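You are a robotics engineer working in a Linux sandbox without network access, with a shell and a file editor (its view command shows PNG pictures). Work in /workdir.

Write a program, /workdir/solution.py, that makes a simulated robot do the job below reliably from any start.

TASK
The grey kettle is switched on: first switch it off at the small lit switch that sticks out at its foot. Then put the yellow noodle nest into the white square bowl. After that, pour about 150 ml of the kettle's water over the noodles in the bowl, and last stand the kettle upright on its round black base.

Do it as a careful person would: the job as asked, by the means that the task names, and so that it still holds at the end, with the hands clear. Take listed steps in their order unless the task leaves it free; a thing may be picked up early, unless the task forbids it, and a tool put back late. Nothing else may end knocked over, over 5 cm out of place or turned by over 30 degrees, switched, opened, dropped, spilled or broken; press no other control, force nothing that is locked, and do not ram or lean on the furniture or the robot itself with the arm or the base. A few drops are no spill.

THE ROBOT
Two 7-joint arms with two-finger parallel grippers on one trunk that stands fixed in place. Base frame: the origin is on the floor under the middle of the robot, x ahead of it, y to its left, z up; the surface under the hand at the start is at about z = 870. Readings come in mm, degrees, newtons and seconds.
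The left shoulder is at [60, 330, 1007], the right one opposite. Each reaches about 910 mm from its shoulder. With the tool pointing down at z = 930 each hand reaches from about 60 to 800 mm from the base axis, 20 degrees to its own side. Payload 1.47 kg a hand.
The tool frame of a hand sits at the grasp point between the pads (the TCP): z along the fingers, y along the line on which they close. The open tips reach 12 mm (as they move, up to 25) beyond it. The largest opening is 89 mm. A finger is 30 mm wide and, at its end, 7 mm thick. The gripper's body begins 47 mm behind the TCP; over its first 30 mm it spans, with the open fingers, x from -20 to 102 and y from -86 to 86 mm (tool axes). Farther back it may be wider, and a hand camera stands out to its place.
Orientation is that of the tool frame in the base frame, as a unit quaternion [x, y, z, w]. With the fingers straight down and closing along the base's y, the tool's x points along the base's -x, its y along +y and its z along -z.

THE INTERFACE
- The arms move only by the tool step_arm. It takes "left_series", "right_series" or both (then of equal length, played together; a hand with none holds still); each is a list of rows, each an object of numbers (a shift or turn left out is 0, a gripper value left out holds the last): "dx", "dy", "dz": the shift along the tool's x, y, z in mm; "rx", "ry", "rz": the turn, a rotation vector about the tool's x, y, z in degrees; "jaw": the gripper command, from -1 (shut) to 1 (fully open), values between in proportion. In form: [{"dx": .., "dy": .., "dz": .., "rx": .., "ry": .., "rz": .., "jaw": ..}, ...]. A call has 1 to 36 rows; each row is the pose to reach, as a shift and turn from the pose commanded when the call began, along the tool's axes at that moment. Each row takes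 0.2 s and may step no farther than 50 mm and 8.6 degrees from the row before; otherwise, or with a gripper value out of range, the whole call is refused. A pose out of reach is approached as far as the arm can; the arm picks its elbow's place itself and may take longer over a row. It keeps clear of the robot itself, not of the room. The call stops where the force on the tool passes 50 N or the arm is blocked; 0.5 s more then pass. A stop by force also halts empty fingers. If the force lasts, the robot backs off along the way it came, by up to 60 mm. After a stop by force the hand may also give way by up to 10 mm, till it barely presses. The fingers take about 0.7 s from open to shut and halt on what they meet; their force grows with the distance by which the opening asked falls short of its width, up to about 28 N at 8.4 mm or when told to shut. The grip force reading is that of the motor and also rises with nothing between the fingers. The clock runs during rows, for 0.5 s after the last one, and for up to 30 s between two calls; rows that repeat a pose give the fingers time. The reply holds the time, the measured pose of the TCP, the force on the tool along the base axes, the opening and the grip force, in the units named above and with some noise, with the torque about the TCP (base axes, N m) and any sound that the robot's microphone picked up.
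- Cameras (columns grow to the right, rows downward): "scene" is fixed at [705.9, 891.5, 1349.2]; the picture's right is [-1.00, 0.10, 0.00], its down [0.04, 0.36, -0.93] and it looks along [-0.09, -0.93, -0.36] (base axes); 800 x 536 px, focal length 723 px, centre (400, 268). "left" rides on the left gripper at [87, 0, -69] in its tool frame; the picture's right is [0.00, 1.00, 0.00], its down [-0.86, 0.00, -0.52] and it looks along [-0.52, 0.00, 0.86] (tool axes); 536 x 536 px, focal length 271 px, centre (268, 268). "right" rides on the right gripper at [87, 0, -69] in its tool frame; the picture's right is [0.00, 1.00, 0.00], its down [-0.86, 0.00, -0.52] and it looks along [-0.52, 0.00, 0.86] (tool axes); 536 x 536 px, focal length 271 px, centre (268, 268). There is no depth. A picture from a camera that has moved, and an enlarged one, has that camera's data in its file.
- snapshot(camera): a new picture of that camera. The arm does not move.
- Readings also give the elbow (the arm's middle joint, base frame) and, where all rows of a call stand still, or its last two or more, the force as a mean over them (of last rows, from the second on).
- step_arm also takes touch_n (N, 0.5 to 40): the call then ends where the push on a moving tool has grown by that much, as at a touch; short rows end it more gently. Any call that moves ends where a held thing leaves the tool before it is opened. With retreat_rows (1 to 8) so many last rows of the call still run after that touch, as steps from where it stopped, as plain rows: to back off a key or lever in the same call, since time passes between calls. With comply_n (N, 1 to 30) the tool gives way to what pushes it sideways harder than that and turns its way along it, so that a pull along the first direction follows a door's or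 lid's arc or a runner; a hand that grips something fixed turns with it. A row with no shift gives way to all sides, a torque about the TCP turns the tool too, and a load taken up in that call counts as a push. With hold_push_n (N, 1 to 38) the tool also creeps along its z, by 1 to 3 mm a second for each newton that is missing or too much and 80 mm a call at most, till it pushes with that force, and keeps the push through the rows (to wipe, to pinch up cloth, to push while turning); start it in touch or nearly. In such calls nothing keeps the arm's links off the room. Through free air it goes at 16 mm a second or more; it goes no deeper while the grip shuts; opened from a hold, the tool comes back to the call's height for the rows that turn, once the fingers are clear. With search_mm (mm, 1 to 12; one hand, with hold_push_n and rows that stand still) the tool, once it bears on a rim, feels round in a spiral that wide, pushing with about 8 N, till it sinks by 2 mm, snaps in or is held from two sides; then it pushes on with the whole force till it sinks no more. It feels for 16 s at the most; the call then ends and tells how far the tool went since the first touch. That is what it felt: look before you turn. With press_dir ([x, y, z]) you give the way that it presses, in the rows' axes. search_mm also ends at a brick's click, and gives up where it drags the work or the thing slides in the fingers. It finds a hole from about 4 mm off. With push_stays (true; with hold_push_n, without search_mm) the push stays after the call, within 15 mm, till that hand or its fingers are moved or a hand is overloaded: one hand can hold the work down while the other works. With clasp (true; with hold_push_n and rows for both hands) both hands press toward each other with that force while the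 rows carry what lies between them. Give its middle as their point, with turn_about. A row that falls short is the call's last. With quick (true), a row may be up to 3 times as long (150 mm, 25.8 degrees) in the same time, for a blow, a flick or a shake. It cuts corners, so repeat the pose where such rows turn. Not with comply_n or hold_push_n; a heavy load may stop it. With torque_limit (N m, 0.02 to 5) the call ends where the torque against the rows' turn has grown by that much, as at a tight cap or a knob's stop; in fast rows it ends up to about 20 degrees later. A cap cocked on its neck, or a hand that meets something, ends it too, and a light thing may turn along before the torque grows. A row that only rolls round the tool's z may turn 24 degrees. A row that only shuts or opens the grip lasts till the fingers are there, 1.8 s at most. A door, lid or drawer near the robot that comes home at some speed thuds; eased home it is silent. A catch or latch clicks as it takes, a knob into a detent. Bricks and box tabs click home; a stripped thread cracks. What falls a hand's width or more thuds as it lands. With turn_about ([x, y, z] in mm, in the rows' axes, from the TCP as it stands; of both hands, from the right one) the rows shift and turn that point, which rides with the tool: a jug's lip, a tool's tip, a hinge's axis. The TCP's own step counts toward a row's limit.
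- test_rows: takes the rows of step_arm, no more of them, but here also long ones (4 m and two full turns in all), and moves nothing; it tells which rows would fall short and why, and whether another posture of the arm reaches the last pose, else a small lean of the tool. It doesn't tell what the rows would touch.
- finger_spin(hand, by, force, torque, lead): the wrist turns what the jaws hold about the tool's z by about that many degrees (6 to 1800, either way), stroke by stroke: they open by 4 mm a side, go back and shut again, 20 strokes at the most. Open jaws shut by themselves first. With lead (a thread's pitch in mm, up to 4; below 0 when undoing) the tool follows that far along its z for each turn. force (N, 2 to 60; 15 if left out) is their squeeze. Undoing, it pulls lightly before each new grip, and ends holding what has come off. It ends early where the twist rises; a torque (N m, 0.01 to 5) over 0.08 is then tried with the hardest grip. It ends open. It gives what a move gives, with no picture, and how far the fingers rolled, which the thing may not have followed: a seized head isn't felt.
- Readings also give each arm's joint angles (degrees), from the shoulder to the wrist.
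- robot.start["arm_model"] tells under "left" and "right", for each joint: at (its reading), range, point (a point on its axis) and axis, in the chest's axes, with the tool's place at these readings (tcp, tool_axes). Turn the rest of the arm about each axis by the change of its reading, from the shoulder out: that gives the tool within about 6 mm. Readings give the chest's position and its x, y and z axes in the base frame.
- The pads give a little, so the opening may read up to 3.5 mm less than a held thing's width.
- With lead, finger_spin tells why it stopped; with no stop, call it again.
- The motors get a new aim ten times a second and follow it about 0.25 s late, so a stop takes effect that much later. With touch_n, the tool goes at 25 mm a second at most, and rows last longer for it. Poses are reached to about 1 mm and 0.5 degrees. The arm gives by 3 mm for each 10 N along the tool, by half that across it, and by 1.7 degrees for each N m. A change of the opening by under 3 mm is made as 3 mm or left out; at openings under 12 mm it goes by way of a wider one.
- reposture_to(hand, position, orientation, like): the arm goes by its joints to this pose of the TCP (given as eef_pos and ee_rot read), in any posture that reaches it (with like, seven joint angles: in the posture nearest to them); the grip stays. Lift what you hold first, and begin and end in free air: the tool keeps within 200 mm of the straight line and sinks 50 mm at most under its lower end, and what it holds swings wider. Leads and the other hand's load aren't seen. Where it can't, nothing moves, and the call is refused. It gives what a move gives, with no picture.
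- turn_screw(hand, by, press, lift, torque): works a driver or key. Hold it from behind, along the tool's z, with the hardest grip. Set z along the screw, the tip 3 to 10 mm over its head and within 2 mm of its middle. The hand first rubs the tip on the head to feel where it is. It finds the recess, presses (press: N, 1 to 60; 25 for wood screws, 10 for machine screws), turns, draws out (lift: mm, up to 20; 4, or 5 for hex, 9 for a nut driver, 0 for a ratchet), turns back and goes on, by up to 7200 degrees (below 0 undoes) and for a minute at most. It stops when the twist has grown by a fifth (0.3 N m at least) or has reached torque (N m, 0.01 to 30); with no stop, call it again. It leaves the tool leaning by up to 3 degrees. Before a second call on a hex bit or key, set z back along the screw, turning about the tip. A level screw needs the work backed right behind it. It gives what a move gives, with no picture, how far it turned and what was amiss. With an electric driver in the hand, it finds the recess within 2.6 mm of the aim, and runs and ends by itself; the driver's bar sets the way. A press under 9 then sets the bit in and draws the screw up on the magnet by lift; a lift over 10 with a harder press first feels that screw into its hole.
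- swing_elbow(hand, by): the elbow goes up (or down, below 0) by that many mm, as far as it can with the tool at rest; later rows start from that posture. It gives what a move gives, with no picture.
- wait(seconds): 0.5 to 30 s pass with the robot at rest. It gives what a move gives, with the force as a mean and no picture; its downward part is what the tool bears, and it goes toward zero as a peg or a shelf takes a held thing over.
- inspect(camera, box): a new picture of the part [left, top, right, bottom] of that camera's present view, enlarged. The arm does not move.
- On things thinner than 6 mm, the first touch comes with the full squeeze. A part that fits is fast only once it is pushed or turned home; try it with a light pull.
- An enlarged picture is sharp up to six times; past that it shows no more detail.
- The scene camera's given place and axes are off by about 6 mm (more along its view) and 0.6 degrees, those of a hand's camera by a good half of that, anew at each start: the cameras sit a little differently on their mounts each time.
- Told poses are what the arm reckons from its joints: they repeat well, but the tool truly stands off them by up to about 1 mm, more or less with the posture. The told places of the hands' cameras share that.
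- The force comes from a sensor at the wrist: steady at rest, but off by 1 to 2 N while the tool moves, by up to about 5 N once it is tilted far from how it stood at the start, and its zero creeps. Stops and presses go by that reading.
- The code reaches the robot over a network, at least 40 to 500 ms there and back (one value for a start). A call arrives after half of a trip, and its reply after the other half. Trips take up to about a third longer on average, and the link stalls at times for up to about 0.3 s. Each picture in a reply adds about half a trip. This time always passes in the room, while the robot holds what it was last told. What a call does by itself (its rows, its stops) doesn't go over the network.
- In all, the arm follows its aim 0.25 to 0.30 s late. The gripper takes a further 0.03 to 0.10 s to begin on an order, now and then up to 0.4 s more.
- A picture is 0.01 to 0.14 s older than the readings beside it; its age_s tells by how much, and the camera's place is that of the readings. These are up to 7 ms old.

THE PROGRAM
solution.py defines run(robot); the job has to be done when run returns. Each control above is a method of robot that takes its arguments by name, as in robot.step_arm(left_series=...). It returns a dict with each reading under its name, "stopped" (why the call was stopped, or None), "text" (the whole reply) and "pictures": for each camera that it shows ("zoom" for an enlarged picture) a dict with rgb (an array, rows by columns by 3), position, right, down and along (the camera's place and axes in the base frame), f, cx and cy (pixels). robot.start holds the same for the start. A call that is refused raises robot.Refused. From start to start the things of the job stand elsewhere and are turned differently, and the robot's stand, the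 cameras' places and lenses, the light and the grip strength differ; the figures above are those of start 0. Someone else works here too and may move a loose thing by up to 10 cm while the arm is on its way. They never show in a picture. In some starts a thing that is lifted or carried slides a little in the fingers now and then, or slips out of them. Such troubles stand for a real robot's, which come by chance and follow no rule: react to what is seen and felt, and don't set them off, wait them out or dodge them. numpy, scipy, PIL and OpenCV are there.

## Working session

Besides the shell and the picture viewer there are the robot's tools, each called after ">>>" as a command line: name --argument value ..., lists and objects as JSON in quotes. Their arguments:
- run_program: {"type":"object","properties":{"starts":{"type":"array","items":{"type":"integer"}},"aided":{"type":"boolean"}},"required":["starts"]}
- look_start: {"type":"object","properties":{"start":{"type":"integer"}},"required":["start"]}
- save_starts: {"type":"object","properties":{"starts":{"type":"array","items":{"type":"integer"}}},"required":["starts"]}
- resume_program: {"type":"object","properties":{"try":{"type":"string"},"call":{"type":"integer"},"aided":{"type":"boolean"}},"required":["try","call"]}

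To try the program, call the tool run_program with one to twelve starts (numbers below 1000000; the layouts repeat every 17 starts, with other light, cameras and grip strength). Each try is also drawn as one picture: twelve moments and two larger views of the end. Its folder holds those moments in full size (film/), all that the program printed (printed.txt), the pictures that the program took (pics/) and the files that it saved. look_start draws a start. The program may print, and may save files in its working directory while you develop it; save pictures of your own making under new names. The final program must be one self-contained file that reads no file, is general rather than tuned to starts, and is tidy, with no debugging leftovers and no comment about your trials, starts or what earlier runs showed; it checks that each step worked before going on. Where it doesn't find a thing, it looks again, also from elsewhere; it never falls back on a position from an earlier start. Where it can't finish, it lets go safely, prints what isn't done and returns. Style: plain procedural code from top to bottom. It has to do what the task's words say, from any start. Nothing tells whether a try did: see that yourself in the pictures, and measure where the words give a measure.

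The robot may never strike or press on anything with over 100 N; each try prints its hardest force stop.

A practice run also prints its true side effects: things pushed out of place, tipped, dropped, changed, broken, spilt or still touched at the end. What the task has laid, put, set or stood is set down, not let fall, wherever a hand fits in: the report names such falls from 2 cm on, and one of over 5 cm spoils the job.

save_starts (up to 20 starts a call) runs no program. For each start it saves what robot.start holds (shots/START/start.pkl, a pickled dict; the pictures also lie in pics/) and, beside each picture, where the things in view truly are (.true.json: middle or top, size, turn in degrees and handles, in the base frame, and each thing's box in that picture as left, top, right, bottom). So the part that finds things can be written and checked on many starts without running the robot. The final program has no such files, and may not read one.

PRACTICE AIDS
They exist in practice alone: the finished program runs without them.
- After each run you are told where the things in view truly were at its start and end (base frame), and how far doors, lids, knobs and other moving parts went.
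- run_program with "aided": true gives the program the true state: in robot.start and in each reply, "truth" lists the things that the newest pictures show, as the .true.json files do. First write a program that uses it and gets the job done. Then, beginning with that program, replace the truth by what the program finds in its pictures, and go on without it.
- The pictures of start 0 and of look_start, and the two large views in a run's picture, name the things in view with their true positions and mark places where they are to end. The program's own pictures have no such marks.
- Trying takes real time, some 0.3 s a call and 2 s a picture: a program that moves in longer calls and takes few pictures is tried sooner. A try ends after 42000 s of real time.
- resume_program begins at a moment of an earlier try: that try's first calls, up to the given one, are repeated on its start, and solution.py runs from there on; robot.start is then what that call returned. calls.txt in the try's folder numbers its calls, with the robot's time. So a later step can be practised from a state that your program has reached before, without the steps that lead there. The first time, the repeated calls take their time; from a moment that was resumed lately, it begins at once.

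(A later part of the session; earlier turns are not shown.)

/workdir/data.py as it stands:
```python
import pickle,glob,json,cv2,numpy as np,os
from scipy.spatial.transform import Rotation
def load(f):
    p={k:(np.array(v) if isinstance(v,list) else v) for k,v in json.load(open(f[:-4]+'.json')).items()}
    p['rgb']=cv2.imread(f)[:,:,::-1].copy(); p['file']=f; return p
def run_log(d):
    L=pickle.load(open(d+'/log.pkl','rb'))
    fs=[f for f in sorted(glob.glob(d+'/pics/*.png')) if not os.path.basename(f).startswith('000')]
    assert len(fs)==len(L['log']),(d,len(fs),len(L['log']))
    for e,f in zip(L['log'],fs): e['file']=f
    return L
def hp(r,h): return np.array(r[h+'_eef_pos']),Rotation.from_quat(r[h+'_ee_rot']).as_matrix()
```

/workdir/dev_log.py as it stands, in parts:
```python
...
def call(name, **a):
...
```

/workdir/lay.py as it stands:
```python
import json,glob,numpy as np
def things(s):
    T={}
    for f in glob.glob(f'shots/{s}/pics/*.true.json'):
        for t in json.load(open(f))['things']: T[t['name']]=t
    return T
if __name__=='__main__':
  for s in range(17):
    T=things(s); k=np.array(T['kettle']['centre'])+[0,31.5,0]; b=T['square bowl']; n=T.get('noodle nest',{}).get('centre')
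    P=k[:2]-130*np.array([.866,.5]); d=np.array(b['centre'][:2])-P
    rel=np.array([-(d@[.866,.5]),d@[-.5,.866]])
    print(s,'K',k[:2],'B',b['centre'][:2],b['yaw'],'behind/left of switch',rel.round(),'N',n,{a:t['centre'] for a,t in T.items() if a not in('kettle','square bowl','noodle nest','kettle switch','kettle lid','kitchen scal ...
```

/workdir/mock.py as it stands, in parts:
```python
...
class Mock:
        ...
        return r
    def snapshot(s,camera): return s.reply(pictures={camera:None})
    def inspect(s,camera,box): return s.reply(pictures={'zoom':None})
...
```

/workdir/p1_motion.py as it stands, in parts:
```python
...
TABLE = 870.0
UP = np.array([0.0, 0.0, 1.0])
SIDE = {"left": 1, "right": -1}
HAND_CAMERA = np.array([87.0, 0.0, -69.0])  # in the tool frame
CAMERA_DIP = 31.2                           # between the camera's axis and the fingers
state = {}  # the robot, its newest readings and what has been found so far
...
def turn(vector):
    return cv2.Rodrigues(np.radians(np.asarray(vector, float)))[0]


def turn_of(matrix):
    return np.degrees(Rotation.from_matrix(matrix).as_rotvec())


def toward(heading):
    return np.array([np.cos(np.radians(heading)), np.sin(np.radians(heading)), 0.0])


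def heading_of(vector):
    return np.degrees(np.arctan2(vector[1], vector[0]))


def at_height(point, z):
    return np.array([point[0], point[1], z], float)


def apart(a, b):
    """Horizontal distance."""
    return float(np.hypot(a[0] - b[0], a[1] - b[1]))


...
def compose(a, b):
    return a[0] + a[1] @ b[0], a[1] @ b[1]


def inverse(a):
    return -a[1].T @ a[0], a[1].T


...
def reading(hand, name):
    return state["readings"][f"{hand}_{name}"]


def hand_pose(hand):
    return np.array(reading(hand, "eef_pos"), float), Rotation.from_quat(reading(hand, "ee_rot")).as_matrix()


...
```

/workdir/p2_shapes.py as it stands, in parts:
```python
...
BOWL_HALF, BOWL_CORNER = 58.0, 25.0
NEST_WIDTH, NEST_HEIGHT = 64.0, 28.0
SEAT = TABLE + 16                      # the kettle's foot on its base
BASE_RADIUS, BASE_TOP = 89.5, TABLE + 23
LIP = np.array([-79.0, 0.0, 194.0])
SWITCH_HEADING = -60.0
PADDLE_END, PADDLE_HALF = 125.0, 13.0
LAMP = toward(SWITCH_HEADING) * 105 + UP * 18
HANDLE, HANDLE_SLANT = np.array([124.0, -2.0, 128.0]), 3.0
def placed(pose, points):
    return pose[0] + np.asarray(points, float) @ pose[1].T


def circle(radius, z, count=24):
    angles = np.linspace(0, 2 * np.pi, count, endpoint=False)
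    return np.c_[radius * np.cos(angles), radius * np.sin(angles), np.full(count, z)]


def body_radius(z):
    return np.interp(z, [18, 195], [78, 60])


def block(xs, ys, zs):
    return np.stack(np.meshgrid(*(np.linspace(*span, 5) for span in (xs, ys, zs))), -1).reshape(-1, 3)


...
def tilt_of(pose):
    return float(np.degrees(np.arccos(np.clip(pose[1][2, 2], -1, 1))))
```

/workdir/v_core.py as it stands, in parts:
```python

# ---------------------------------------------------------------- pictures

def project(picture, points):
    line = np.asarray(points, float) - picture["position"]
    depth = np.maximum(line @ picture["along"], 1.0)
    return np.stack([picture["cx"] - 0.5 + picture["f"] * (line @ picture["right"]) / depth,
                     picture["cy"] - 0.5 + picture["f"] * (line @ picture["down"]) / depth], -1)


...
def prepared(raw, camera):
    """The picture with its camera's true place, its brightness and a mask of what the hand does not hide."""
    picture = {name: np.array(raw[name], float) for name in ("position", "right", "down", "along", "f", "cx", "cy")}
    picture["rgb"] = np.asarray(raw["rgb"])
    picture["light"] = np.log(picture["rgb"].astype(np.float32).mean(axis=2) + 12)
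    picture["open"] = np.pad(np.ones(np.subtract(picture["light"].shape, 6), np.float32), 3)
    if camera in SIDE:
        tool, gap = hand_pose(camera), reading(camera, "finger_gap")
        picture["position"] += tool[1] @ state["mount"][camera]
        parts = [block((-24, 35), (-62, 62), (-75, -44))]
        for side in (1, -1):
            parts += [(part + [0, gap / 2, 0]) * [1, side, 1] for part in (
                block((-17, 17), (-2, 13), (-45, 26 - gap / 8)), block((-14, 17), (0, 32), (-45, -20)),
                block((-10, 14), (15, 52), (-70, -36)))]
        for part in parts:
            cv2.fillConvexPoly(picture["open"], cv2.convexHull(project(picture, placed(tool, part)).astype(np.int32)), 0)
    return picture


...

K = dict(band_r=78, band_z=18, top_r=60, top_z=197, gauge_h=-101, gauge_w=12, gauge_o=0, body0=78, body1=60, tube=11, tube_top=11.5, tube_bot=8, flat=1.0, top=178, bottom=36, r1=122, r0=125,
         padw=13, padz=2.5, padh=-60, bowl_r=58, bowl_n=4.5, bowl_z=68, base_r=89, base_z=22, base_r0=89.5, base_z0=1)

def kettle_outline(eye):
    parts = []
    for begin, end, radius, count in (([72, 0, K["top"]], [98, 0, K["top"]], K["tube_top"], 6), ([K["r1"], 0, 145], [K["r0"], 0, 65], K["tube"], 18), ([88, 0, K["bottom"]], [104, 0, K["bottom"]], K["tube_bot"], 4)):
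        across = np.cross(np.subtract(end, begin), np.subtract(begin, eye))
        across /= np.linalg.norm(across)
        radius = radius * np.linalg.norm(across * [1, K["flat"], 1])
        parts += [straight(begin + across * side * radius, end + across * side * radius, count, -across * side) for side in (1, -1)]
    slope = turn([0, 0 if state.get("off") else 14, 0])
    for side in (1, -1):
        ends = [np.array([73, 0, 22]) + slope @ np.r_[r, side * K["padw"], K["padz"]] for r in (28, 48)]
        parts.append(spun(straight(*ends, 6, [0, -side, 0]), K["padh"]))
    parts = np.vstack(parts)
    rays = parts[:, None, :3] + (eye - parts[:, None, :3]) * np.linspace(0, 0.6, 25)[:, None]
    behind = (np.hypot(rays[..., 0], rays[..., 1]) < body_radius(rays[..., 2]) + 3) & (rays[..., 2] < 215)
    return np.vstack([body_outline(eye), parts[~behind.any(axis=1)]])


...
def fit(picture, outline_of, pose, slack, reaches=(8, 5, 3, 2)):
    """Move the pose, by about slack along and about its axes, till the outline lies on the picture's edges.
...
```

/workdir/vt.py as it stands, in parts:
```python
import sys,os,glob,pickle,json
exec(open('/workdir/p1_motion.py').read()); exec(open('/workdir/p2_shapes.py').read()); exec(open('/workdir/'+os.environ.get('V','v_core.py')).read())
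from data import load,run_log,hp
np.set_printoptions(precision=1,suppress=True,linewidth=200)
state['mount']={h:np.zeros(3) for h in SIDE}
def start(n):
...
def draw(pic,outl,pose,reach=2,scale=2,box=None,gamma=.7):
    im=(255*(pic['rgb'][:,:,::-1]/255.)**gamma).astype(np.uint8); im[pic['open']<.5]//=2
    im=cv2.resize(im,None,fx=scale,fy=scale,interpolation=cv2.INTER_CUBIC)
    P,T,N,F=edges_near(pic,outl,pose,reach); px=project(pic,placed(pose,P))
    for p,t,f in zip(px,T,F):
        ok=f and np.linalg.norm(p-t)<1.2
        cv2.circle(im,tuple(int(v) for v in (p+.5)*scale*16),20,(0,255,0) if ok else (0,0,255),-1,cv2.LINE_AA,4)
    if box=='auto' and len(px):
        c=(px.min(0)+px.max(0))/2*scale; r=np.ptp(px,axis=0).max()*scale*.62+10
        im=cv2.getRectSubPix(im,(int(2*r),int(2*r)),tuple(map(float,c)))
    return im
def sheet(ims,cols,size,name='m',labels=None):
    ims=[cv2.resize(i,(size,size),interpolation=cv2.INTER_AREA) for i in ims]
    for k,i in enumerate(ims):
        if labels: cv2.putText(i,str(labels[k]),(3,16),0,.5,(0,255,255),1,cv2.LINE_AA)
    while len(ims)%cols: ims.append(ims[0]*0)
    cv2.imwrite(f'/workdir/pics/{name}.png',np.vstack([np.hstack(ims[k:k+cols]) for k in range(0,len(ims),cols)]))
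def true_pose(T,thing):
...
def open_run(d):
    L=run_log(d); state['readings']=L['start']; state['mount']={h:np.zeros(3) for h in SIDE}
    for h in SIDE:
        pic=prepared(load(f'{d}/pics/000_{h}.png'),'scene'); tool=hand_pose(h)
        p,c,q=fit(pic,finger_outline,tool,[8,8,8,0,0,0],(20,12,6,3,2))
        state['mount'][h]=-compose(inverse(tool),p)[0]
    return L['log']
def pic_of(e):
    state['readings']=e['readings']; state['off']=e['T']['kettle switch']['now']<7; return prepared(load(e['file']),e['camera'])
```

```bash
cd /workdir && python3 - <<'E'
import re
s=open('v_core.py').read()
a=s.index('K = dict('); b=s.index('def kettle_outline')
s=s[:a]+"K = {'band_r': 78.0, 'band_z': 18.0, 'top_r': 59.7, 'top_z': 197.0, 'gauge_h': -101.0, 'gauge_w': 12.0, 'gauge_o': 0.0, 'body0': 78.3, 'body1': 59.7, 'tube': 11.0, 'tube_top': 11, 'tube_bot': 8, 'flat': 0.96, 'top': 178.0, 'bottom': 35.5, 'r1': 122.0, 'r0': 125.8, 'padw': 12.5, 'padz': 1.7, 'padh': -60, 'bowl_r': 58.0, 'bowl_n': 4.83, 'bowl_z': 67.5, 'base_r': 89.0, 'base_z': 21.7, 'base_r0': 89.5, 'base_z0': 1.0}\n\n\n"+s[b:]
open('v_core.py','w').write(s)
E
cat > t.py <<'E'
exec(open('vt.py').read())
ims=[]
for d in sorted(glob.glob('runs/013*')+glob.glob('runs/016*')):
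    L=open_run(d); M=dict(state['mount']); row=[]
    for i,e in enumerate(L):
        if 'zoom' in e['file'] or e['held'] is not None or e['camera']!='right': continue
        w=e['who']; z=e['readings']['right_eef_pos']
        if not(i==1 or ('stands_still' in w and z[0]>700)): continue
        o=[]
        for m in (M,{h:np.zeros(3) for h in SIDE}):
            state['mount']=m; pic=pic_of(e); t=true_pose(e['T'],'kettle')
            p,c,q=fit(pic,kettle_outline,t,[10,10,0,0,0,5],(12,8,5,3,2)); o.append(f"{np.r_[(p[0]-t[0])[:2],turn_of(p[1]@t[1].T)[2]]} {q:.2f}")
            if m is M and d.endswith(('016_start10','start29')): ims.append(draw(pic,kettle_outline,p,box='auto',scale=3))
        print(d[5:],i,round(z[2]),*o,sep=' | ')
sheet(ims[:6],3,560)
E
python3 t.py
```

```text
013_start0 | 1 | 1130 | [-2.2 -2.7 -0.4] 0.81 | [-3.5 -4.4 -1.8] 0.73
013_start0 | 4 | 1024 | [-2.  -1.7 -0.1] 0.80 | [-4.  -3.6 -0.3] 0.72
013_start0 | 6 | 1024 | [-2.  -1.7 -0.1] 0.80 | [-4.  -3.6 -0.3] 0.72
013_start0 | 8 | 948 | [-2.5 -1.6 -0.4] 0.77 | [-1.4 -3.5 -1.2] 0.64
013_start10 | 1 | 1130 | [-0.7  2.  -0.3] 0.77 | [-2.9 -0.8 -0.1] 0.78
013_start10 | 21 | 948 | [-0.6  0.8 -0.4] 0.81 | [-0.1 -1.6 -0.5] 0.71
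013_start2 | 1 | 1130 | [-0.8  3.   0.1] 0.72 | [-2.7 -0.4  0. ] 0.78
013_start2 | 17 | 948 | [-0.4  0.4 -0.3] 0.77 | [-1.4 -2.3  0.9] 0.70
013_start29 | 1 | 1130 | [ 1.1  4.  -1.9] 0.71 | [ 4.2  4.4 -2.7] 0.67
013_start29 | 17 | 946 | [-0.3  3.1 -0. ] 0.62 | [1.2 4.  0.5] 0.49
013_start3 | 1 | 1130 | [-4.8  2.3  0.6] 0.86 | [-4.5  5.7  2.1] 0.62
013_start3 | 8 | 947 | [-2.4  1.2 -0. ] 0.59 | [-0.2 -1.7 -1.3] 0.46
013_start8 | 1 | 1130 | [-0.6 -2.7 -0.7] 0.81 | [-2.9  0.3 -1.4] 0.85
013_start8 | 8 | 947 | [-0.9 -2.  -0. ] 0.82 | [-1.3  1.3 -0.5] 0.65
016_start0 | 1 | 1130 | [-2.3 -2.5 -0.5] 0.84 | [-3.8 -4.3 -1.8] 0.77
016_start0 | 4 | 1023 | [-1.9 -1.7 -0.1] 0.81 | [-4.  -3.6 -0.3] 0.74
016_start0 | 6 | 1023 | [-2.  -1.7 -0.1] 0.82 | [-4.  -3.6 -0.3] 0.73
016_start0 | 8 | 947 | [-2.4 -1.8 -0.4] 0.80 | [-1.2 -3.7 -1.2] 0.64
016_start10 | 1 | 1130 | [-0.7  2.1 -0.3] 0.78 | [-2.9 -0.8 -0.1] 0.78
016_start10 | 17 | 947 | [-0.6  0.7 -0.4] 0.78 | [-0.3 -1.7 -0.5] 0.69
016_start10 | 44 | 1064 | [0.5 0.8 0.2] 0.82 | [-1.6 -2.   0.3] 0.76
016_start10 | 46 | 1015 | [0.1 0.8 0.1] 0.77 | [-1.  -1.1 -0.7] 0.71
```

View /workdir/pics/m.png

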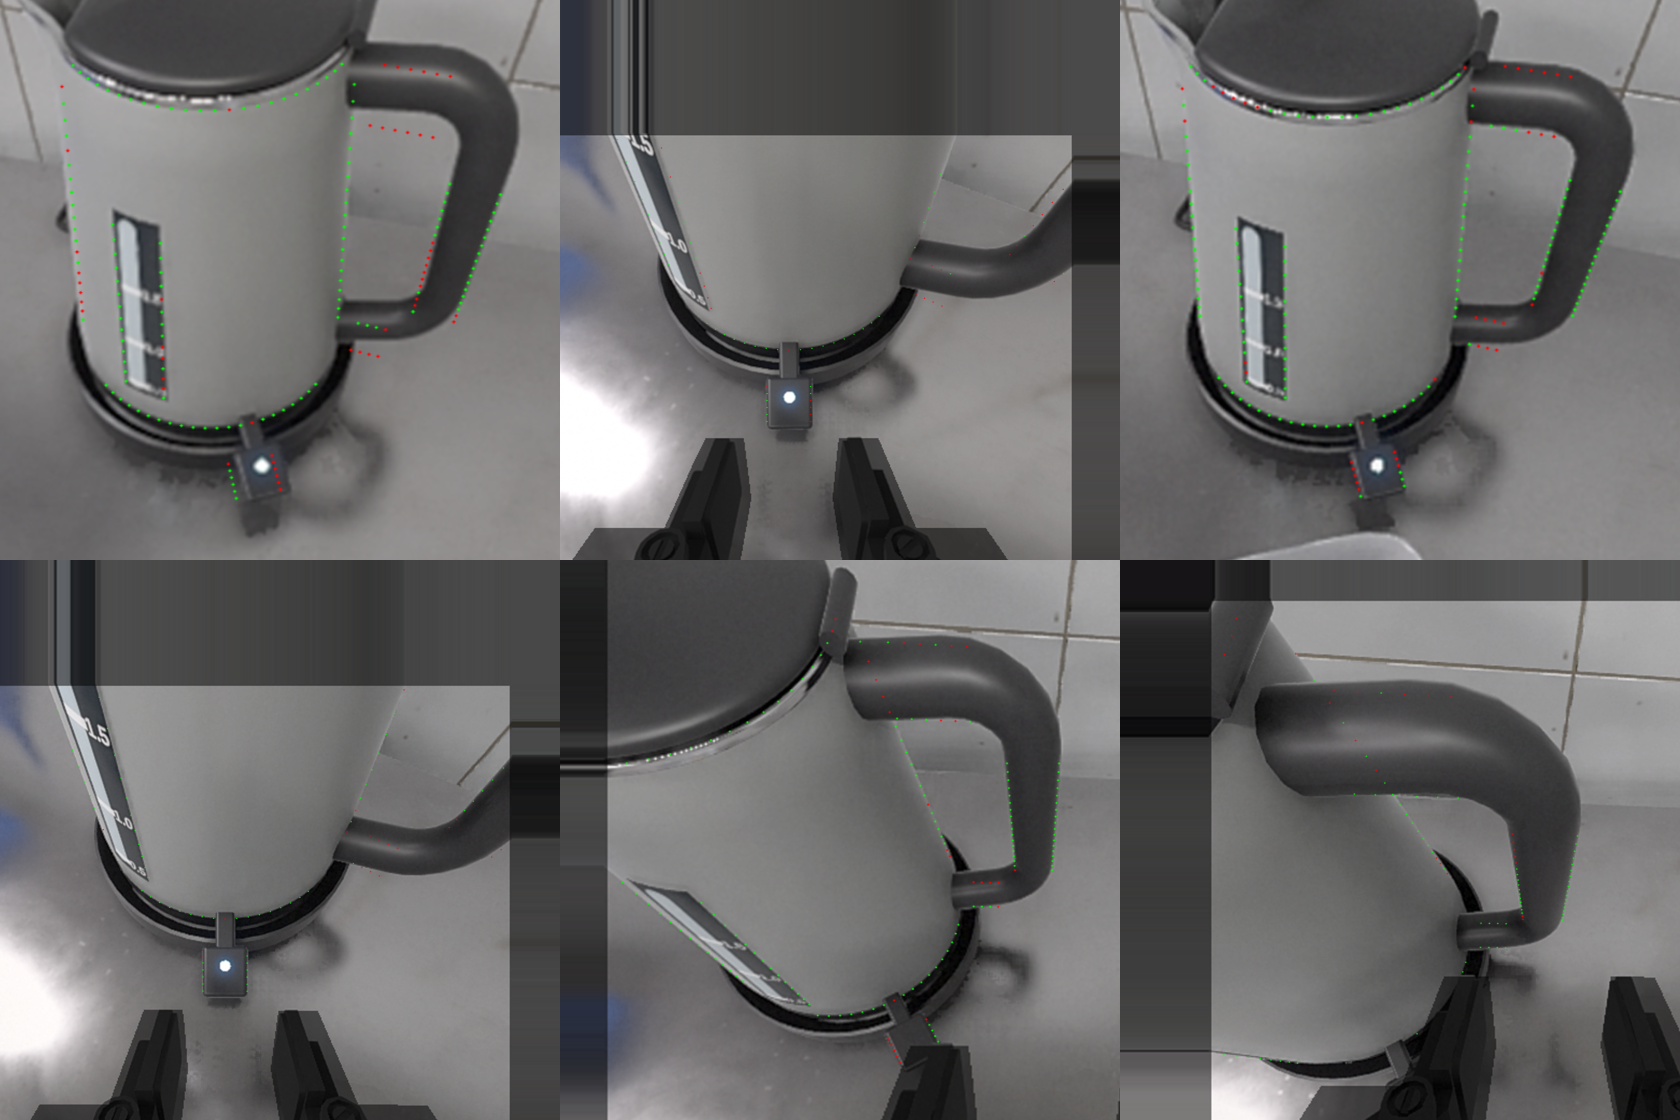

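```bash
cd /workdir && sed -i "s/'bottom': 35.5/'bottom': 38/; s/'top': 178.0/'top': 178.5/" v_core.py && cat > t.py <<'E'
exec(open('vt.py').read())
for d in sorted(glob.glob('runs/013*')+glob.glob('runs/016*')):
    L=open_run(d)
    for i,e in enumerate(L):
        if 'zoom' in e['file'] or e['held'] is not None or e['camera']!='right': continue
        w=e['who']; z=e['readings']['right_eef_pos']
        if not(i==1 or ('stands_still' in w and z[0]>700)) or i in(4,6): continue
        o=[]; pic=pic_of(e); t=true_pose(e['T'],'kettle'); f=HANDLE if i>40 else LAMP
        for sl in ([10,10,0,0,0,5],[10,10,.5,.15,.15,5],[10,10,1.5,.4,.4,5],[10,10,5,2,2,5]):
            p,c,q=fit(pic,kettle_outline,t,sl,(12,8,5,3,2)); o.append(f"{placed(p,f)-placed(t,f)} {tilt_of(p):.1f} {q:.2f}")
        print(d[5:],i,round(z[2]),*o,sep=' | ')
E
python3 t.py
```

```text
013_start0 | 1 | 1130 | [-2.7 -1.9  0. ] 0.0 0.83 | [-2.7 -2.   0.1] 0.0 0.83 | [-2.8 -2.5  0.3] 0.1 0.84 | [-2.9 -2.8  0.5] 0.3 0.87
013_start0 | 8 | 948 | [-2.8 -1.   0. ] 0.0 0.77 | [-2.8 -1.  -0.1] 0.0 0.77 | [-2.8 -0.9 -0.4] 0.1 0.80 | [-2.7 -0.9 -0.5] 0.5 0.80
013_start10 | 1 | 1130 | [-1.   2.6  0. ] 0.0 0.79 | [-1.1  2.4  0.2] 0.0 0.80 | [-1.4  2.   0.9] 0.1 0.83 | [-1.7  2.   1.4] 0.2 0.86
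013_start10 | 21 | 948 | [-0.9  1.4  0. ] 0.0 0.81 | [-0.9  1.4  0. ] 0.0 0.81 | [-1.   1.4  0.1] 0.0 0.81 | [-1.1  1.3  0.5] 0.2 0.82
013_start2 | 1 | 1130 | [-0.7  2.8  0. ] 0.0 0.73 | [-0.8  2.7  0.2] 0.0 0.73 | [-1.3  2.5  0.7] 0.1 0.76 | [-1.8  2.3  1.1] 0.3 0.78
013_start2 | 17 | 948 | [-0.6  0.9  0. ] 0.0 0.77 | [-0.6  0.9 -0.1] 0.0 0.79 | [-0.7  1.  -0.3] 0.1 0.80 | [-0.7  1.1 -0.4] 0.2 0.82
013_start29 | 1 | 1130 | [-0.7  7.3  0. ] 0.0 0.72 | [-0.7  7.3  0. ] 0.0 0.70 | [-0.7  7.   0.3] 0.0 0.59 | [-2.5  2.4  7.5] 0.4 0.82
013_start29 | 17 | 946 | [-0.3  3.2  0. ] 0.0 0.58 | [-0.4  3.4  0. ] 0.0 0.64 | [-0.3  3.3  0.5] 0.0 0.61 | [0.1 2.5 1. ] 0.4 0.58
013_start3 | 1 | 1130 | [-4.5  1.5  0. ] 0.0 0.88 | [-4.4  1.5 -0.1] 0.0 0.87 | [-4.1  1.6 -0.4] 0.0 0.86 | [-4.1  1.4 -0.7] 0.4 0.86
013_start3 | 8 | 947 | [-2.5  1.3  0. ] 0.0 0.59 | [-2.5  1.3  0. ] 0.0 0.59 | [-3.3  0.6 -1.2] 0.0 0.74 | [-3.3  0.7 -1.4] 0.5 0.75
013_start8 | 1 | 1130 | [-1.2 -1.6  0. ] 0.0 0.83 | [-1.3 -1.8  0.2] 0.0 0.83 | [-1.7 -2.4  0.9] 0.1 0.86 | [-1.8 -3.2  1.6] 0.3 0.88
013_start8 | 8 | 947 | [-0.9 -2.   0. ] 0.0 0.82 | [-0.9 -2.   0.1] 0.0 0.82 | [-1.  -2.   0.2] 0.0 0.82 | [-1.  -2.1  0.6] 0.3 0.83
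016_start0 | 1 | 1130 | [-2.8 -1.6  0. ] 0.0 0.86 | [-2.8 -1.8  0.1] 0.0 0.86 | [-2.9 -2.3  0.4] 0.1 0.85 | [-3.  -2.6  0.6] 0.3 0.86
016_start0 | 8 | 947 | [-2.8 -1.2  0. ] 0.0 0.80 | [-2.7 -1.1 -0.1] 0.0 0.80 | [-2.6 -1.1 -0.5] 0.0 0.80 | [-2.5 -1.1 -0.8] 0.5 0.81
016_start10 | 1 | 1130 | [-0.9  2.5  0. ] 0.0 0.82 | [-1.   2.3  0.2] 0.0 0.82 | [-1.4  2.   0.8] 0.1 0.84 | [-1.7  2.   1.4] 0.2 0.86
016_start10 | 17 | 947 | [-1.   1.4  0. ] 0.0 0.78 | [-1.   1.4  0. ] 0.0 0.78 | [-1.   1.3  0.1] 0.0 0.79 | [-1.1  1.3  0.3] 0.1 0.82
016_start10 | 44 | 1064 | [0.8 0.8 0. ] 0.0 0.82 | [0.8 0.8 0.1] 0.0 0.83 | [0.7 0.8 0.3] 0.0 0.82 | [0.6 0.8 0.4] 0.1 0.82
016_start10 | 46 | 1015 | [-0.3  0.9  0. ] 0.0 0.78 | [-0.3  0.9  0.1] 0.0 0.80 | [-0.5  1.   0.2] 0.0 0.79 | [-1.4  1.2  1.5] 0.1 0.74
```

```bash
cd /workdir && cat > p3_vision.py <<'E'


# ---------------------------------------------------------------- pictures

def project(picture, points):
    line = np.asarray(points, float) - picture["position"]
    depth = np.maximum(line @ picture["along"], 1.0)
    return np.stack([picture["cx"] - 0.5 + picture["f"] * (line @ picture["right"]) / depth,
                     picture["cy"] - 0.5 + picture["f"] * (line @ picture["down"]) / depth], -1)


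def sample(image, pixels):
    """The image's values at a table of pixels, and 0 outside it."""
    pixels = np.clip(pixels, -9, 9999).astype(np.float32)
    return cv2.remap(image, pixels[..., 0], pixels[..., 1], cv2.INTER_LINEAR)


def covered(picture, points):
    """A mask of the pixels behind the convex hull of the points."""
    hull = cv2.convexHull(np.clip(project(picture, points), -9999, 9999).astype(np.int32))
    return cv2.fillConvexPoly(np.zeros_like(picture["open"]), hull, 1)


def camera_data(raw, camera):
    """Where a picture's camera truly is, as far as its mount has been measured."""
    picture = {name: np.array(raw[name], float) for name in ("position", "right", "down", "along", "f", "cx", "cy")}
    if camera in state["mount"]:
        tool = hand_pose(camera)
        shift, spin = compose(compose(tool, state["mount"][camera]), inverse(tool))
        picture.update({name: spin @ picture[name] for name in ("right", "down", "along")},
                       position=shift + spin @ picture["position"])
    return picture


def prepared(raw, camera):
    """The picture with its brightness, its yellow parts and a mask of what the camera's own hand does not hide."""
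    picture = camera_data(raw, camera)
    picture["rgb"] = np.asarray(raw["rgb"], np.float32)
    picture["light"] = np.log(picture["rgb"].mean(axis=2) + 12)
    red, green, blue = cv2.split(cv2.GaussianBlur(picture["rgb"], (0, 0), 1))
    picture["yellow"] = np.float32((green - blue > 0.25 * red + 4) & (red > green) & (green > 0.65 * red))
    picture["open"] = np.pad(np.ones(np.subtract(red.shape, 6), np.float32), 3)
    if camera in SIDE:
        gap = reading(camera, "finger_gap")
        finger = [block((-17, 17), (-2, 13), (-45, 26 - gap / 8)), block((-14, 17), (0, 26), (-45, -20)),
                  block((-10, 14), (15, 50), (-70, -46))]
        for part in [(part + [0, gap / 2, 0]) * [1, side, 1] for part in finger for side in (1, -1)] + [
                block((-24, 34), (-62, 62), (-75, -46))]:
            picture["open"] *= 1 - covered(picture, placed(hand_pose(camera), part))
    return picture


def view(camera):
    return prepared(call("snapshot", camera=camera)["pictures"][camera], camera)


def close_view(hand, points):
    """An enlarged picture of the part of the hand camera's view that holds the points."""
    eye, axes = compose(hand_pose(hand), (HAND_CAMERA, turn([0, -CAMERA_DIP, 0])))
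    pixels = project(dict(position=eye, right=axes[:, 1], down=-axes[:, 0], along=axes[:, 2], f=271, cx=268, cy=268), points)
    box = np.r_[np.clip(pixels.min(axis=0) - 15, 0, 496), np.clip(pixels.max(axis=0) + 15, 40, 536)]
    return prepared(call("inspect", camera=hand, box=box.astype(int).tolist())["pictures"]["zoom"], hand)


# ---------------------------------------------------------------- outlines
# An outline is a table of points on a thing's edges, in the thing's frame, as seen from eye. A row holds
# the place, the edge's direction, the direction to its darker side, and how sure it is that this side is darker.

def edge(points, dark, sure=1.0):
    along = np.gradient(points, axis=0)
    return np.c_[points, along / np.linalg.norm(along, axis=1, keepdims=True),
                 np.broadcast_to(dark, points.shape), np.full(len(points), sure)]


def straight(begin, end, count, dark, sure=1.0):
    return edge(np.linspace(begin, end, count), dark, sure)


def moved_outline(pose, outline):
    return np.c_[placed(pose, outline[:, :3]), outline[:, 3:6] @ pose[1].T, outline[:, 6:9] @ pose[1].T, outline[:, 9]]


def finger_outline(eye):
    """The wide open fingers, in the tool frame."""
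    edges = [((11, 44.4, 12), (-8, 44.4, 12), 1), ((-15, 44.4, 5), (-15, 44.4, -18), 1),
             ((15, 51.4, 9), (15, 51.4, 1), -1), ((15, 52.8, -5), (15, 52.8, -19), -1)]
    return np.vstack([straight(np.multiply(begin, [1, side, 1]), np.multiply(end, [1, side, 1]), 12, [0, side * out, 0])
                      for side in (1, -1) for begin, end, out in edges])


def bowl_outline(eye):
    out = circle(1, 0, 80)
    return edge(out * BOWL_HALF / np.linalg.norm(out, 4.8, axis=1, keepdims=True) + UP * 67.5, out, 0.4)


def disc_outline(eye, radius, low, high):
    """A dark disc: the far half of its top and the near half of its foot."""
    out = circle(1, 0, 72)
    near = out @ eye > radius
    return np.vstack([edge(out * radius + UP * high, -out)[~near], edge(out * radius + UP * low, -out)[near]])


def base_outline(eye):
    return disc_outline(eye, BASE_RADIUS, 1, 21.7)


def nest_outline(eye):
    return disc_outline(eye, NEST_WIDTH / 2 - 1.5, 4, NEST_HEIGHT - 5)


def on_body(heading, z, across=0.0):
    return toward(heading) * body_radius(z) + toward(heading + 90) * across + UP * z


def body_outline(eye, marks=True):
    """The kettle's flanks, the black band at its foot, its lid's edge and the gauge on its side."""
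    parts = [edge(circle(78, 18, 72), -UP), edge(circle(59.7, 197, 72), UP)]
    for side in (1, -1):
        flank = heading_of(eye) + side * np.degrees(np.arccos(min(1, (80 - eye[2] / 10) / np.hypot(eye[0], eye[1]))))
        parts.append(straight(on_body(flank, 35), on_body(flank, 175), 20, -toward(flank), 0))
        if marks:
            parts.append(straight(on_body(GAUGE_HEADING, 40, 12 * side), on_body(GAUGE_HEADING, 140, 12 * side), 14,
                                  -side * toward(GAUGE_HEADING + 90)))
    parts = np.vstack(parts)
    facing = np.sum(parts[:, :2] * (eye - parts[:, :3])[:, :2], axis=1) / np.linalg.norm(eye - parts[:, :3], axis=1)
    return parts[(parts[:, 9] == 0) | (facing > 15)]


def kettle_outline(eye):
    """The body, and what it does not hide of the handle and the switch."""
    parts = []
    for begin, end, radius, count in (([72, 0, 178.5], [98, 0, 178.5], 11, 6), ([122, 0, 145], [125.8, 0, 65], 11, 18),
                                      ([88, 0, 38], [104, 0, 38], 8, 4)):
        across = np.cross(np.subtract(end, begin), np.subtract(begin, eye))
        across *= radius / np.linalg.norm(across)
        parts += [straight(begin + out, end + out, count, -out / radius) for out in (across, -across)]
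    for side in (1, -1):
        parts.append(moved_outline((np.zeros(3), turn(UP * SWITCH_HEADING)),
                                   straight([101, 12.5 * side, 19], [120, 12.5 * side, 16], 6, [0, -side, 0])))
    parts = np.vstack(parts)
    rays = parts[:, None, :3] + (eye - parts[:, None, :3]) * np.linspace(0, 0.6, 25)[:, None]
    behind = (np.hypot(rays[..., 0], rays[..., 1]) < body_radius(rays[..., 2]) + 3) & (rays[..., 2] < 215)
    return np.vstack([body_outline(eye), parts[~behind.any(axis=1)]])


# ---------------------------------------------------------------- matching outlines

def drawn(picture, outline, shifts=0.0):
    """The outline's pixels, and at each the edge's normal toward its lighter side."""
    pixels, ahead, darker = (project(picture, shifts + outline[:, :3] + step) for step in (0, outline[:, 3:6], outline[:, 6:9]))
    normals = (ahead - pixels)[..., ::-1] * [1, -1]
    return pixels, normals * (np.sign(np.sum(normals * (pixels - darker), axis=-1)) / (np.linalg.norm(normals, axis=-1) + 1e-9))[..., None]


def outline_at(picture, outline_of, pose):
    return moved_outline(pose, outline_of(placed(inverse(pose), picture["position"])))


def search(picture, outline_of, centre, radius, headings):
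    """The few upright poses around centre at which the outline best follows the picture's edges."""
    blur = max(0.8, 1.5 * picture["f"] / np.linalg.norm(centre - picture["position"]))
    slope = np.dstack(np.gradient(cv2.GaussianBlur(picture["light"], (0, 0), blur))[::-1]) * blur
    slope = np.dstack([slope / (np.linalg.norm(slope, axis=2, keepdims=True) + 0.02), np.ones_like(picture["open"])])
    slope = np.float32(slope * picture["open"][..., None])
    steps = np.arange(-radius, radius + 1, 4 if radius < 300 else 5)
    shifts = np.stack(np.meshgrid(steps, steps, [0]), -1).reshape(-1, 1, 3)
    shifts = shifts[np.linalg.norm(shifts[:, 0], axis=1) <= radius]
    scores = []
    for heading in headings:
        outline = outline_at(picture, outline_of, (centre, turn(UP * heading)))[::2]
        pixels, normals = drawn(picture, outline, shifts)
        there = sample(slope, pixels)
        rise, sure = np.sum(there[..., :2] * normals, axis=-1), outline[:, 9] / 2
        merit = sure * rise + (1 - sure) * (2 * rise ** 2 - np.sum(there[..., :2] ** 2, axis=-1))
        scores.append(merit.sum(axis=1) / np.sqrt(there[..., 2].sum(axis=1) + 10))
    scores, poses = np.array(scores), []
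    for _ in range(3):
        row, column = np.unravel_index(scores.argmax(), scores.shape)
        poses.append((centre + shifts[column, 0], turn(UP * headings[row])))
        scores[:, np.linalg.norm(shifts[:, 0] - shifts[column, 0], axis=1) < 12] = -np.inf
    return poses


def edges_near(picture, outline, reach):
    """For each visible point of the outline: its place, the best edge pixel within reach, the normal, and if there is one."""
    pixels, normals = drawn(picture, outline)
    offsets = np.arange(-reach - 1, reach + 1.1, 0.5)
    lines = pixels[:, None] + normals[:, None] * offsets[:, None]
    profile = sum(sample(picture["light"], lines + normals[:, None, ::-1] * [step, -step]) for step in (-1.5, 0, 1.5)) / 3
    rise = profile[:, 4:] - profile[:, :-4]
    strength = np.maximum(rise, -rise * (1 - outline[:, 9:]))
    peaks = (strength[:, 1:-1] >= strength[:, :-2]) & (strength[:, 1:-1] > strength[:, 2:]) & (strength[:, 1:-1] > 0.035)
    best = (peaks * np.sqrt(np.abs(strength[:, 1:-1])) * np.exp(-(offsets[3:-3] / reach) ** 2)).argmax(axis=1)
    before, at, after = (np.take_along_axis(strength, best[:, None] + step, 1)[:, 0] for step in (0, 1, 2))
    shift = offsets[3 + best] + np.clip(0.25 * (after - before) / np.maximum(2 * at - before - after, 1e-6), -0.25, 0.25)
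    seen = sample(picture["open"], lines[:, [2, len(offsets) // 2, -3]]).min(axis=1) > 0.99
    return outline[seen, :3], (pixels + normals * shift[:, None])[seen], normals[seen], peaks.any(axis=1)[seen]


def fit(picture, outline_of, pose, slack, reaches=(8, 5, 3, 2)):
    """Move the pose, by about slack along and about its own axes, till the outline lies on the picture's edges.

    Gives the pose, the share of the outline that is in view, and the share of that which lies on an edge.
    """
    slack = np.array(slack, float)
    change, free = np.zeros(6), np.flatnonzero(slack)

    def moved(change):
        return compose(pose, (change[:3], turn(change[3:])))

    def misses(change):
        return np.sum((project(picture, placed(moved(change), points)) - targets) * normals, axis=1)

    for reach in reaches:
        outline = outline_at(picture, outline_of, moved(change))
        points, targets, normals, found = edges_near(picture, outline, reach)
        if found.sum() < 8:
            return pose, 0.0, 0.0
        points = placed(inverse(moved(change)), points)
        for _ in range(4):
            miss = misses(change)
            slopes = np.array([misses(change + 0.1 * np.eye(6)[k]) - miss for k in free]) / 0.1
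            weights = found / (1 + (miss / (0.3 * reach)) ** 2) ** 2
            change[free] -= np.linalg.solve((slopes * weights) @ slopes.T + np.diag(4 / slack[free] ** 2),
                                            slopes @ (weights * miss) + 4 * change[free] / slack[free] ** 2)
    tolerance = max(1.0, 0.8 * picture["f"] / np.linalg.norm(placed(moved(change), points[0]) - picture["position"]))
    return moved(change), len(found) / len(outline), float(np.mean(found & (np.abs(misses(change)) < tolerance)))


# ---------------------------------------------------------------- finding the things

def upright(pose, z):
    return at_height(pose[0], z), turn(UP * heading_of(pose[1][:, 0]))


def without(picture, mask):
    return dict(picture, open=picture["open"] * (1 - cv2.dilate(mask, np.ones((7, 7), np.uint8))))


def locate_kettle(picture, centre, radius):
    starts = search(picture, lambda eye: body_outline(eye, marks=False), at_height(centre, SEAT), radius, [0])
    starts = [fit(picture, lambda eye: body_outline(eye, marks=False), start, [10, 10, 4, 0, 0, 0])[0] for start in starts]
    starts = [search(picture, kettle_outline, start[0], 0, range(0, 360, 3))[0] for start in starts]
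    return [fit(picture, kettle_outline, start, [10, 10, 4, 1, 1, 5]) for start in starts]


def locate_bowl(picture, centre, radius):
    picture = without(picture, picture["yellow"])
    return [fit(picture, bowl_outline, start, [10, 10, 1, 0, 0, 8])
            for start in search(picture, bowl_outline, at_height(centre, TABLE), radius, range(0, 90, 9))]


def locate_base(picture, centre, radius):
    return [fit(picture, base_outline, start, [10, 10, 0, 0, 0, 0])
            for start in search(picture, base_outline, at_height(centre, TABLE), radius, [0])]


def locate_nest(picture, centre, radius):
    picture = dict(picture, light=-cv2.GaussianBlur(picture["yellow"], (0, 0), 1))
    found = []
    for start in search(picture, nest_outline, at_height(centre, TABLE), radius, [0]):
        pose, seen, _ = fit(picture, nest_outline, start, [10, 10, 2, 0, 0, 0], (12, 8, 8))
        inner, outer = (covered(picture, placed(pose, np.vstack([circle(r, 8), circle(r, 20)]))) * picture["open"]
                        for r in (27, 45))
        filled = np.sum(inner * picture["yellow"]) / (inner.sum() + 1)
        found.append((pose, seen, filled * min(1, 1.8 * inner.sum() / (np.sum(outer * picture["yellow"]) + 1))))
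    return found
E
python3 - <<'E'
s=open('/workdir/p2_shapes.py').read()
s=s.replace("SWITCH_HEADING = -60.0\nPADDLE_END, PADDLE_HALF = 125.0, 13.0\n","SWITCH_HEADING, GAUGE_HEADING = -60.0, -101.0\n")
open('/workdir/p2_shapes.py','w').write(s)
s=open('/workdir/vt.py').read()
s=s.replace("'v_core.py'","'p3_vision.py'").replace("state['mount']={h:np.zeros(3) for h in SIDE}","state['mount']={}")
s=s.replace("state['mount'][h]=-compose(inverse(tool),p)[0]","state['mount'][h]=compose(inverse(p),tool)")
s=s.replace("P,T,N,F=edges_near(pic,outl,pose,reach); px=project(pic,placed(pose,P))","P,T,N,F=edges_near(pic,outline_at(pic,outl,pose),reach); px=project(pic,P)")
s=s.replace("pic['rgb'][:,:,::-1]/255.","pic['rgb'][:,:,::-1]/255.")
s+='''
def calibrated_start(n):
    st=start(n)
    for h in SIDE:
        tool=hand_pose(h); p,c,q=fit(prepared(st['pictures'][h],'scene'),finger_outline,tool,[8,8,8,0,0,0],(20,12,6,3,2)); state['mount'][h]=compose(inverse(p),tool)
    return st
LOC=dict(kettle=locate_kettle,bowl=locate_bowl,nest=locate_nest,base=locate_base)
OUT=dict(kettle=kettle_outline,bowl=bowl_outline,nest=nest_outline,base=base_outline)
def err(th,p,t):
    a=wrapped(heading_of(p[1][:,0])-heading_of(t[1][:,0]))
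    return np.r_[(p[0]-t[0])[:2],a if th=='kettle' else (a+45)%90-45 if th=='bowl' else 0]
def wrapped(a): return (a+180)%360-180
'''
open('/workdir/vt.py','w').write(s)
E
cat > t.py <<'E'
exec(open('vt.py').read())
from lay import things
import time
for n in range(17):
    st=calibrated_start(n); T=things(n); t0=time.time(); o=[]
    pic=prepared(st['pictures']['scene'],'scene')
    for th in ('kettle','bowl','nest'):
        R=sorted(LOC[th](pic,np.array([580.,50,870]),450),key=lambda r:-r[2]*min(1,r[1]*2)); t=true_pose(T,th)
        bad=[r for r in R if apart(r[0][0],R[0][0][0])>20]
        o.append(f"{th[0]} {err(th,R[0][0],t).round()} {R[0][1]:.1f} {R[0][2]:.2f} ({bad[0][2] if bad else 0:.2f})")
    print(n,*o,round(time.time()-t0,1),sep=' | ')
E
python3 t.py
```

```text
0 | k [-7. 24. -4.] 1.0 0.80 (0.66) | b [-2. 31. -3.] 1.0 0.90 (0.36) | n [ 1. 21.  0.] 1.0 1.00 (0.00) | 3.2
1 | k [ -9. -22.  44.] 1.0 0.79 (0.00) | b [-13. -32.   0.] 1.0 0.70 (0.70) | n [-15. -18.   0.] 1.0 1.00 (0.00) | 3.0
2 | k [ 6. 20. -3.] 1.0 0.89 (0.38) | b [ 8. 25. -0.] 1.0 1.00 (0.50) | n [10. 19.  0.] 1.0 1.00 (0.00) | 3.0
3 | k [-16.   8.  -3.] 1.0 0.88 (0.00) | b [-12.  10.  -0.] 1.0 1.00 (0.34) | n [-10.  14.   0.] 1.0 1.00 (0.00) | 3.1
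4 | k [22. 24.  0.] 1.0 0.65 (0.63) | b [ 8. 18. -2.] 1.0 0.84 (0.60) | n [ 1. 11.  0.] 1.0 1.00 (0.00) | 3.2
5 | k [ 3. -6.  0.] 1.0 0.68 (0.39) | b [ 6. -2. -0.] 1.0 0.55 (0.40) | n [ 8. -8.  0.] 1.0 0.99 (0.00) | 3.2
6 | k [-7. -1.  1.] 1.0 0.74 (0.53) | b [-6.  1.  1.] 1.0 0.99 (0.54) | n [-9.  3.  0.] 1.0 0.97 (0.00) | 3.1
7 | k [ -1. -29.  -1.] 1.0 0.68 (0.50) | b [  2. -18.   0.] 1.0 0.96 (0.68) | n [  3. -20.   0.] 1.0 0.99 (0.00) | 3.2
8 | k [-6. -2. -2.] 1.0 0.83 (0.00) | b [-5. -8. -1.] 1.0 0.72 (0.66) | n [-2. -1.  0.] 1.0 1.00 (0.00) | 3.2
9 | k [-5.  2.  1.] 1.0 0.63 (0.28) | b [-7.  9.  0.] 1.0 0.95 (0.49) | n [-11.  12.   0.] 1.0 1.00 (0.00) | 3.2
10 | k [25. 14.  0.] 1.0 0.64 (0.47) | b [ 9. 10.  0.] 1.0 0.84 (0.60) | n [-2. -1.  0.] 1.0 1.00 (0.00) | 3.2
11 | k [ -4. -12.  -0.] 1.0 0.68 (0.52) | b [ -2. -18.   1.] 1.0 0.76 (0.51) | n [  2. -22.   0.] 1.0 1.00 (0.00) | 3.2
12 | k [ 23. -43.   3.] 1.0 0.82 (0.00) | b [ 20. -66.   1.] 1.0 0.82 (0.68) | n [  3. -48.   0.] 1.0 1.00 (0.00) | 3.1
13 | k [-75. -72. -18.] 1.0 0.46 (0.45) | b [-16. -20.  -1.] 1.0 0.68 (0.59) | n [ -6. -20.   0.] 1.0 0.99 (0.00) | 3.1
14 | k [-14.  -5.  -0.] 1.0 0.70 (0.57) | b [-8. -6.  1.] 1.0 0.96 (0.61) | n [-6. -9.  0.] 1.0 0.97 (0.00) | 3.3
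15 | k [-6. -4.  0.] 1.0 0.77 (0.00) | b [-1.  2. -0.] 1.0 0.94 (0.54) | n [1. 7. 0.] 1.0 1.00 (0.00) | 3.5
16 | k [ -12. -230. -142.] 0.6 0.74 (0.68) | b [-2. -4. -0.] 1.0 0.90 (0.47) | n [-2. -9.  0.] 1.0 1.00 (0.00) | 3.4
```

```bash
cd /workdir && python3 - <<'E'
s=open('/workdir/p3_vision.py').read()
s=s.replace('''    profile = sum(sample(picture["light"], lines + normals[:, None, ::-1] * [step, -step]) for step in (-1.5, 0, 1.5)) / 3
    rise = profile[:, 4:] - profile[:, :-4]
    strength = np.maximum(rise, -rise * (1 - outline[:, 9:]))
    peaks = (strength[:, 1:-1] >= strength[:, :-2]) & (strength[:, 1:-1] > strength[:, 2:]) & (strength[:, 1:-1] > 0.035)
''','''    profiles = np.array([sample(picture["light"], lines + normals[:, None, ::-1] * [step, -step]) for step in (-2, 0, 2)])
    rises = profiles[..., 4:] - profiles[..., :-4]
    strength = np.maximum(rises.mean(axis=0), -rises.mean(axis=0) * (1 - outline[:, 9:]))
    peaks = ((strength > 0.035 + 0.08 * outline[:, 9:] ** 2) & (strength > 1.2 * np.ptp(rises, axis=0)))[:, 1:-1]
    peaks &= (strength[:, 1:-1] >= strength[:, :-2]) & (strength[:, 1:-1] > strength[:, 2:])
''')
open('/workdir/p3_vision.py','w').write(s)
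E
python3 t.py
```

```text
0 | k [-7. 24. -4.] 1.0 0.74 (0.53) | b [-2. 31. -3.] 1.0 0.85 (0.28) | n [ 1. 21.  0.] 1.0 1.00 (0.00) | 3.5
1 | k [ -9. -22.  44.] 1.0 0.73 (0.00) | b [-13. -32.   0.] 1.0 0.64 (0.39) | n [-14. -16.   0.] 1.0 1.00 (0.00) | 3.5
2 | k [ 6. 20. -3.] 1.0 0.72 (0.19) | b [ 8. 25. -0.] 1.0 0.95 (0.26) | n [10. 19.  0.] 1.0 1.00 (0.00) | 3.5
3 | k [-15.   8.  -3.] 1.0 0.83 (0.00) | b [-12.  10.  -0.] 1.0 0.97 (0.42) | n [-10.  14.   0.] 1.0 1.00 (0.00) | 3.5
4 | k [23. 25.  0.] 1.0 0.51 (0.46) | b [ 8. 18. -2.] 1.0 0.74 (0.40) | n [ 1. 11.  0.] 1.0 1.00 (0.00) | 3.4
5 | k [ 3. -6.  0.] 1.0 0.54 (0.35) | b [ 4. -4. -0.] 1.0 0.54 (0.31) | n [  9. -10.   0.] 1.0 0.99 (0.00) | 3.4
6 | k [-7. -1.  0.] 1.0 0.68 (0.31) | b [-6.  1.  1.] 1.0 0.93 (0.45) | n [-9.  3.  0.] 1.0 0.97 (0.00) | 3.6
7 | k [ -1. -26.  -0.] 1.0 0.55 (0.38) | b [  2. -18.   0.] 1.0 0.84 (0.34) | n [  2. -15.   0.] 1.0 0.99 (0.00) | 3.5
8 | k [-6. -3. -2.] 1.0 0.75 (0.00) | b [-5. -8. -1.] 1.0 0.74 (0.49) | n [-2. -1.  0.] 1.0 1.00 (0.00) | 3.4
9 | k [-6.  1.  1.] 1.0 0.57 (0.22) | b [-7.  9.  0.] 1.0 0.91 (0.42) | n [-10.  11.   0.] 1.0 1.00 (0.00) | 3.5
10 | k [24. 13. -1.] 1.0 0.53 (0.47) | b [ 9. 10.  0.] 1.0 0.79 (0.49) | n [-2. -1.  0.] 1.0 1.00 (0.00) | 3.4
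11 | k [ -4. -14.  -1.] 1.0 0.53 (0.27) | b [ -2. -18.   1.] 1.0 0.71 (0.39) | n [  2. -22.   0.] 1.0 1.00 (0.00) | 3.5
12 | k [ 23. -44.   4.] 1.0 0.62 (0.00) | b [ 17. -71.   1.] 1.0 0.66 (0.44) | n [  2. -48.   0.] 1.0 1.00 (0.00) | 3.5
13 | k [-23. -14.  -4.] 1.0 0.39 (0.32) | b [-16. -19.  -1.] 1.0 0.55 (0.36) | n [ -6. -20.   0.] 1.0 0.99 (0.00) | 3.8
14 | k [-15.  -6.  -0.] 1.0 0.46 (0.30) | b [-8. -6.  1.] 1.0 0.93 (0.33) | n [-6. -9.  0.] 1.0 0.97 (0.00) | 3.5
15 | k [-6. -4.  0.] 1.0 0.62 (0.00) | b [-1.  2. -0.] 1.0 0.95 (0.39) | n [1. 7. 0.] 1.0 1.00 (0.00) | 3.6
16 | k [ -1. -10.   0.] 1.0 0.57 (0.42) | b [-2. -4. -0.] 1.0 0.81 (0.28) | n [-2. -9.  0.] 1.0 1.00 (0.00) | 3.6
```

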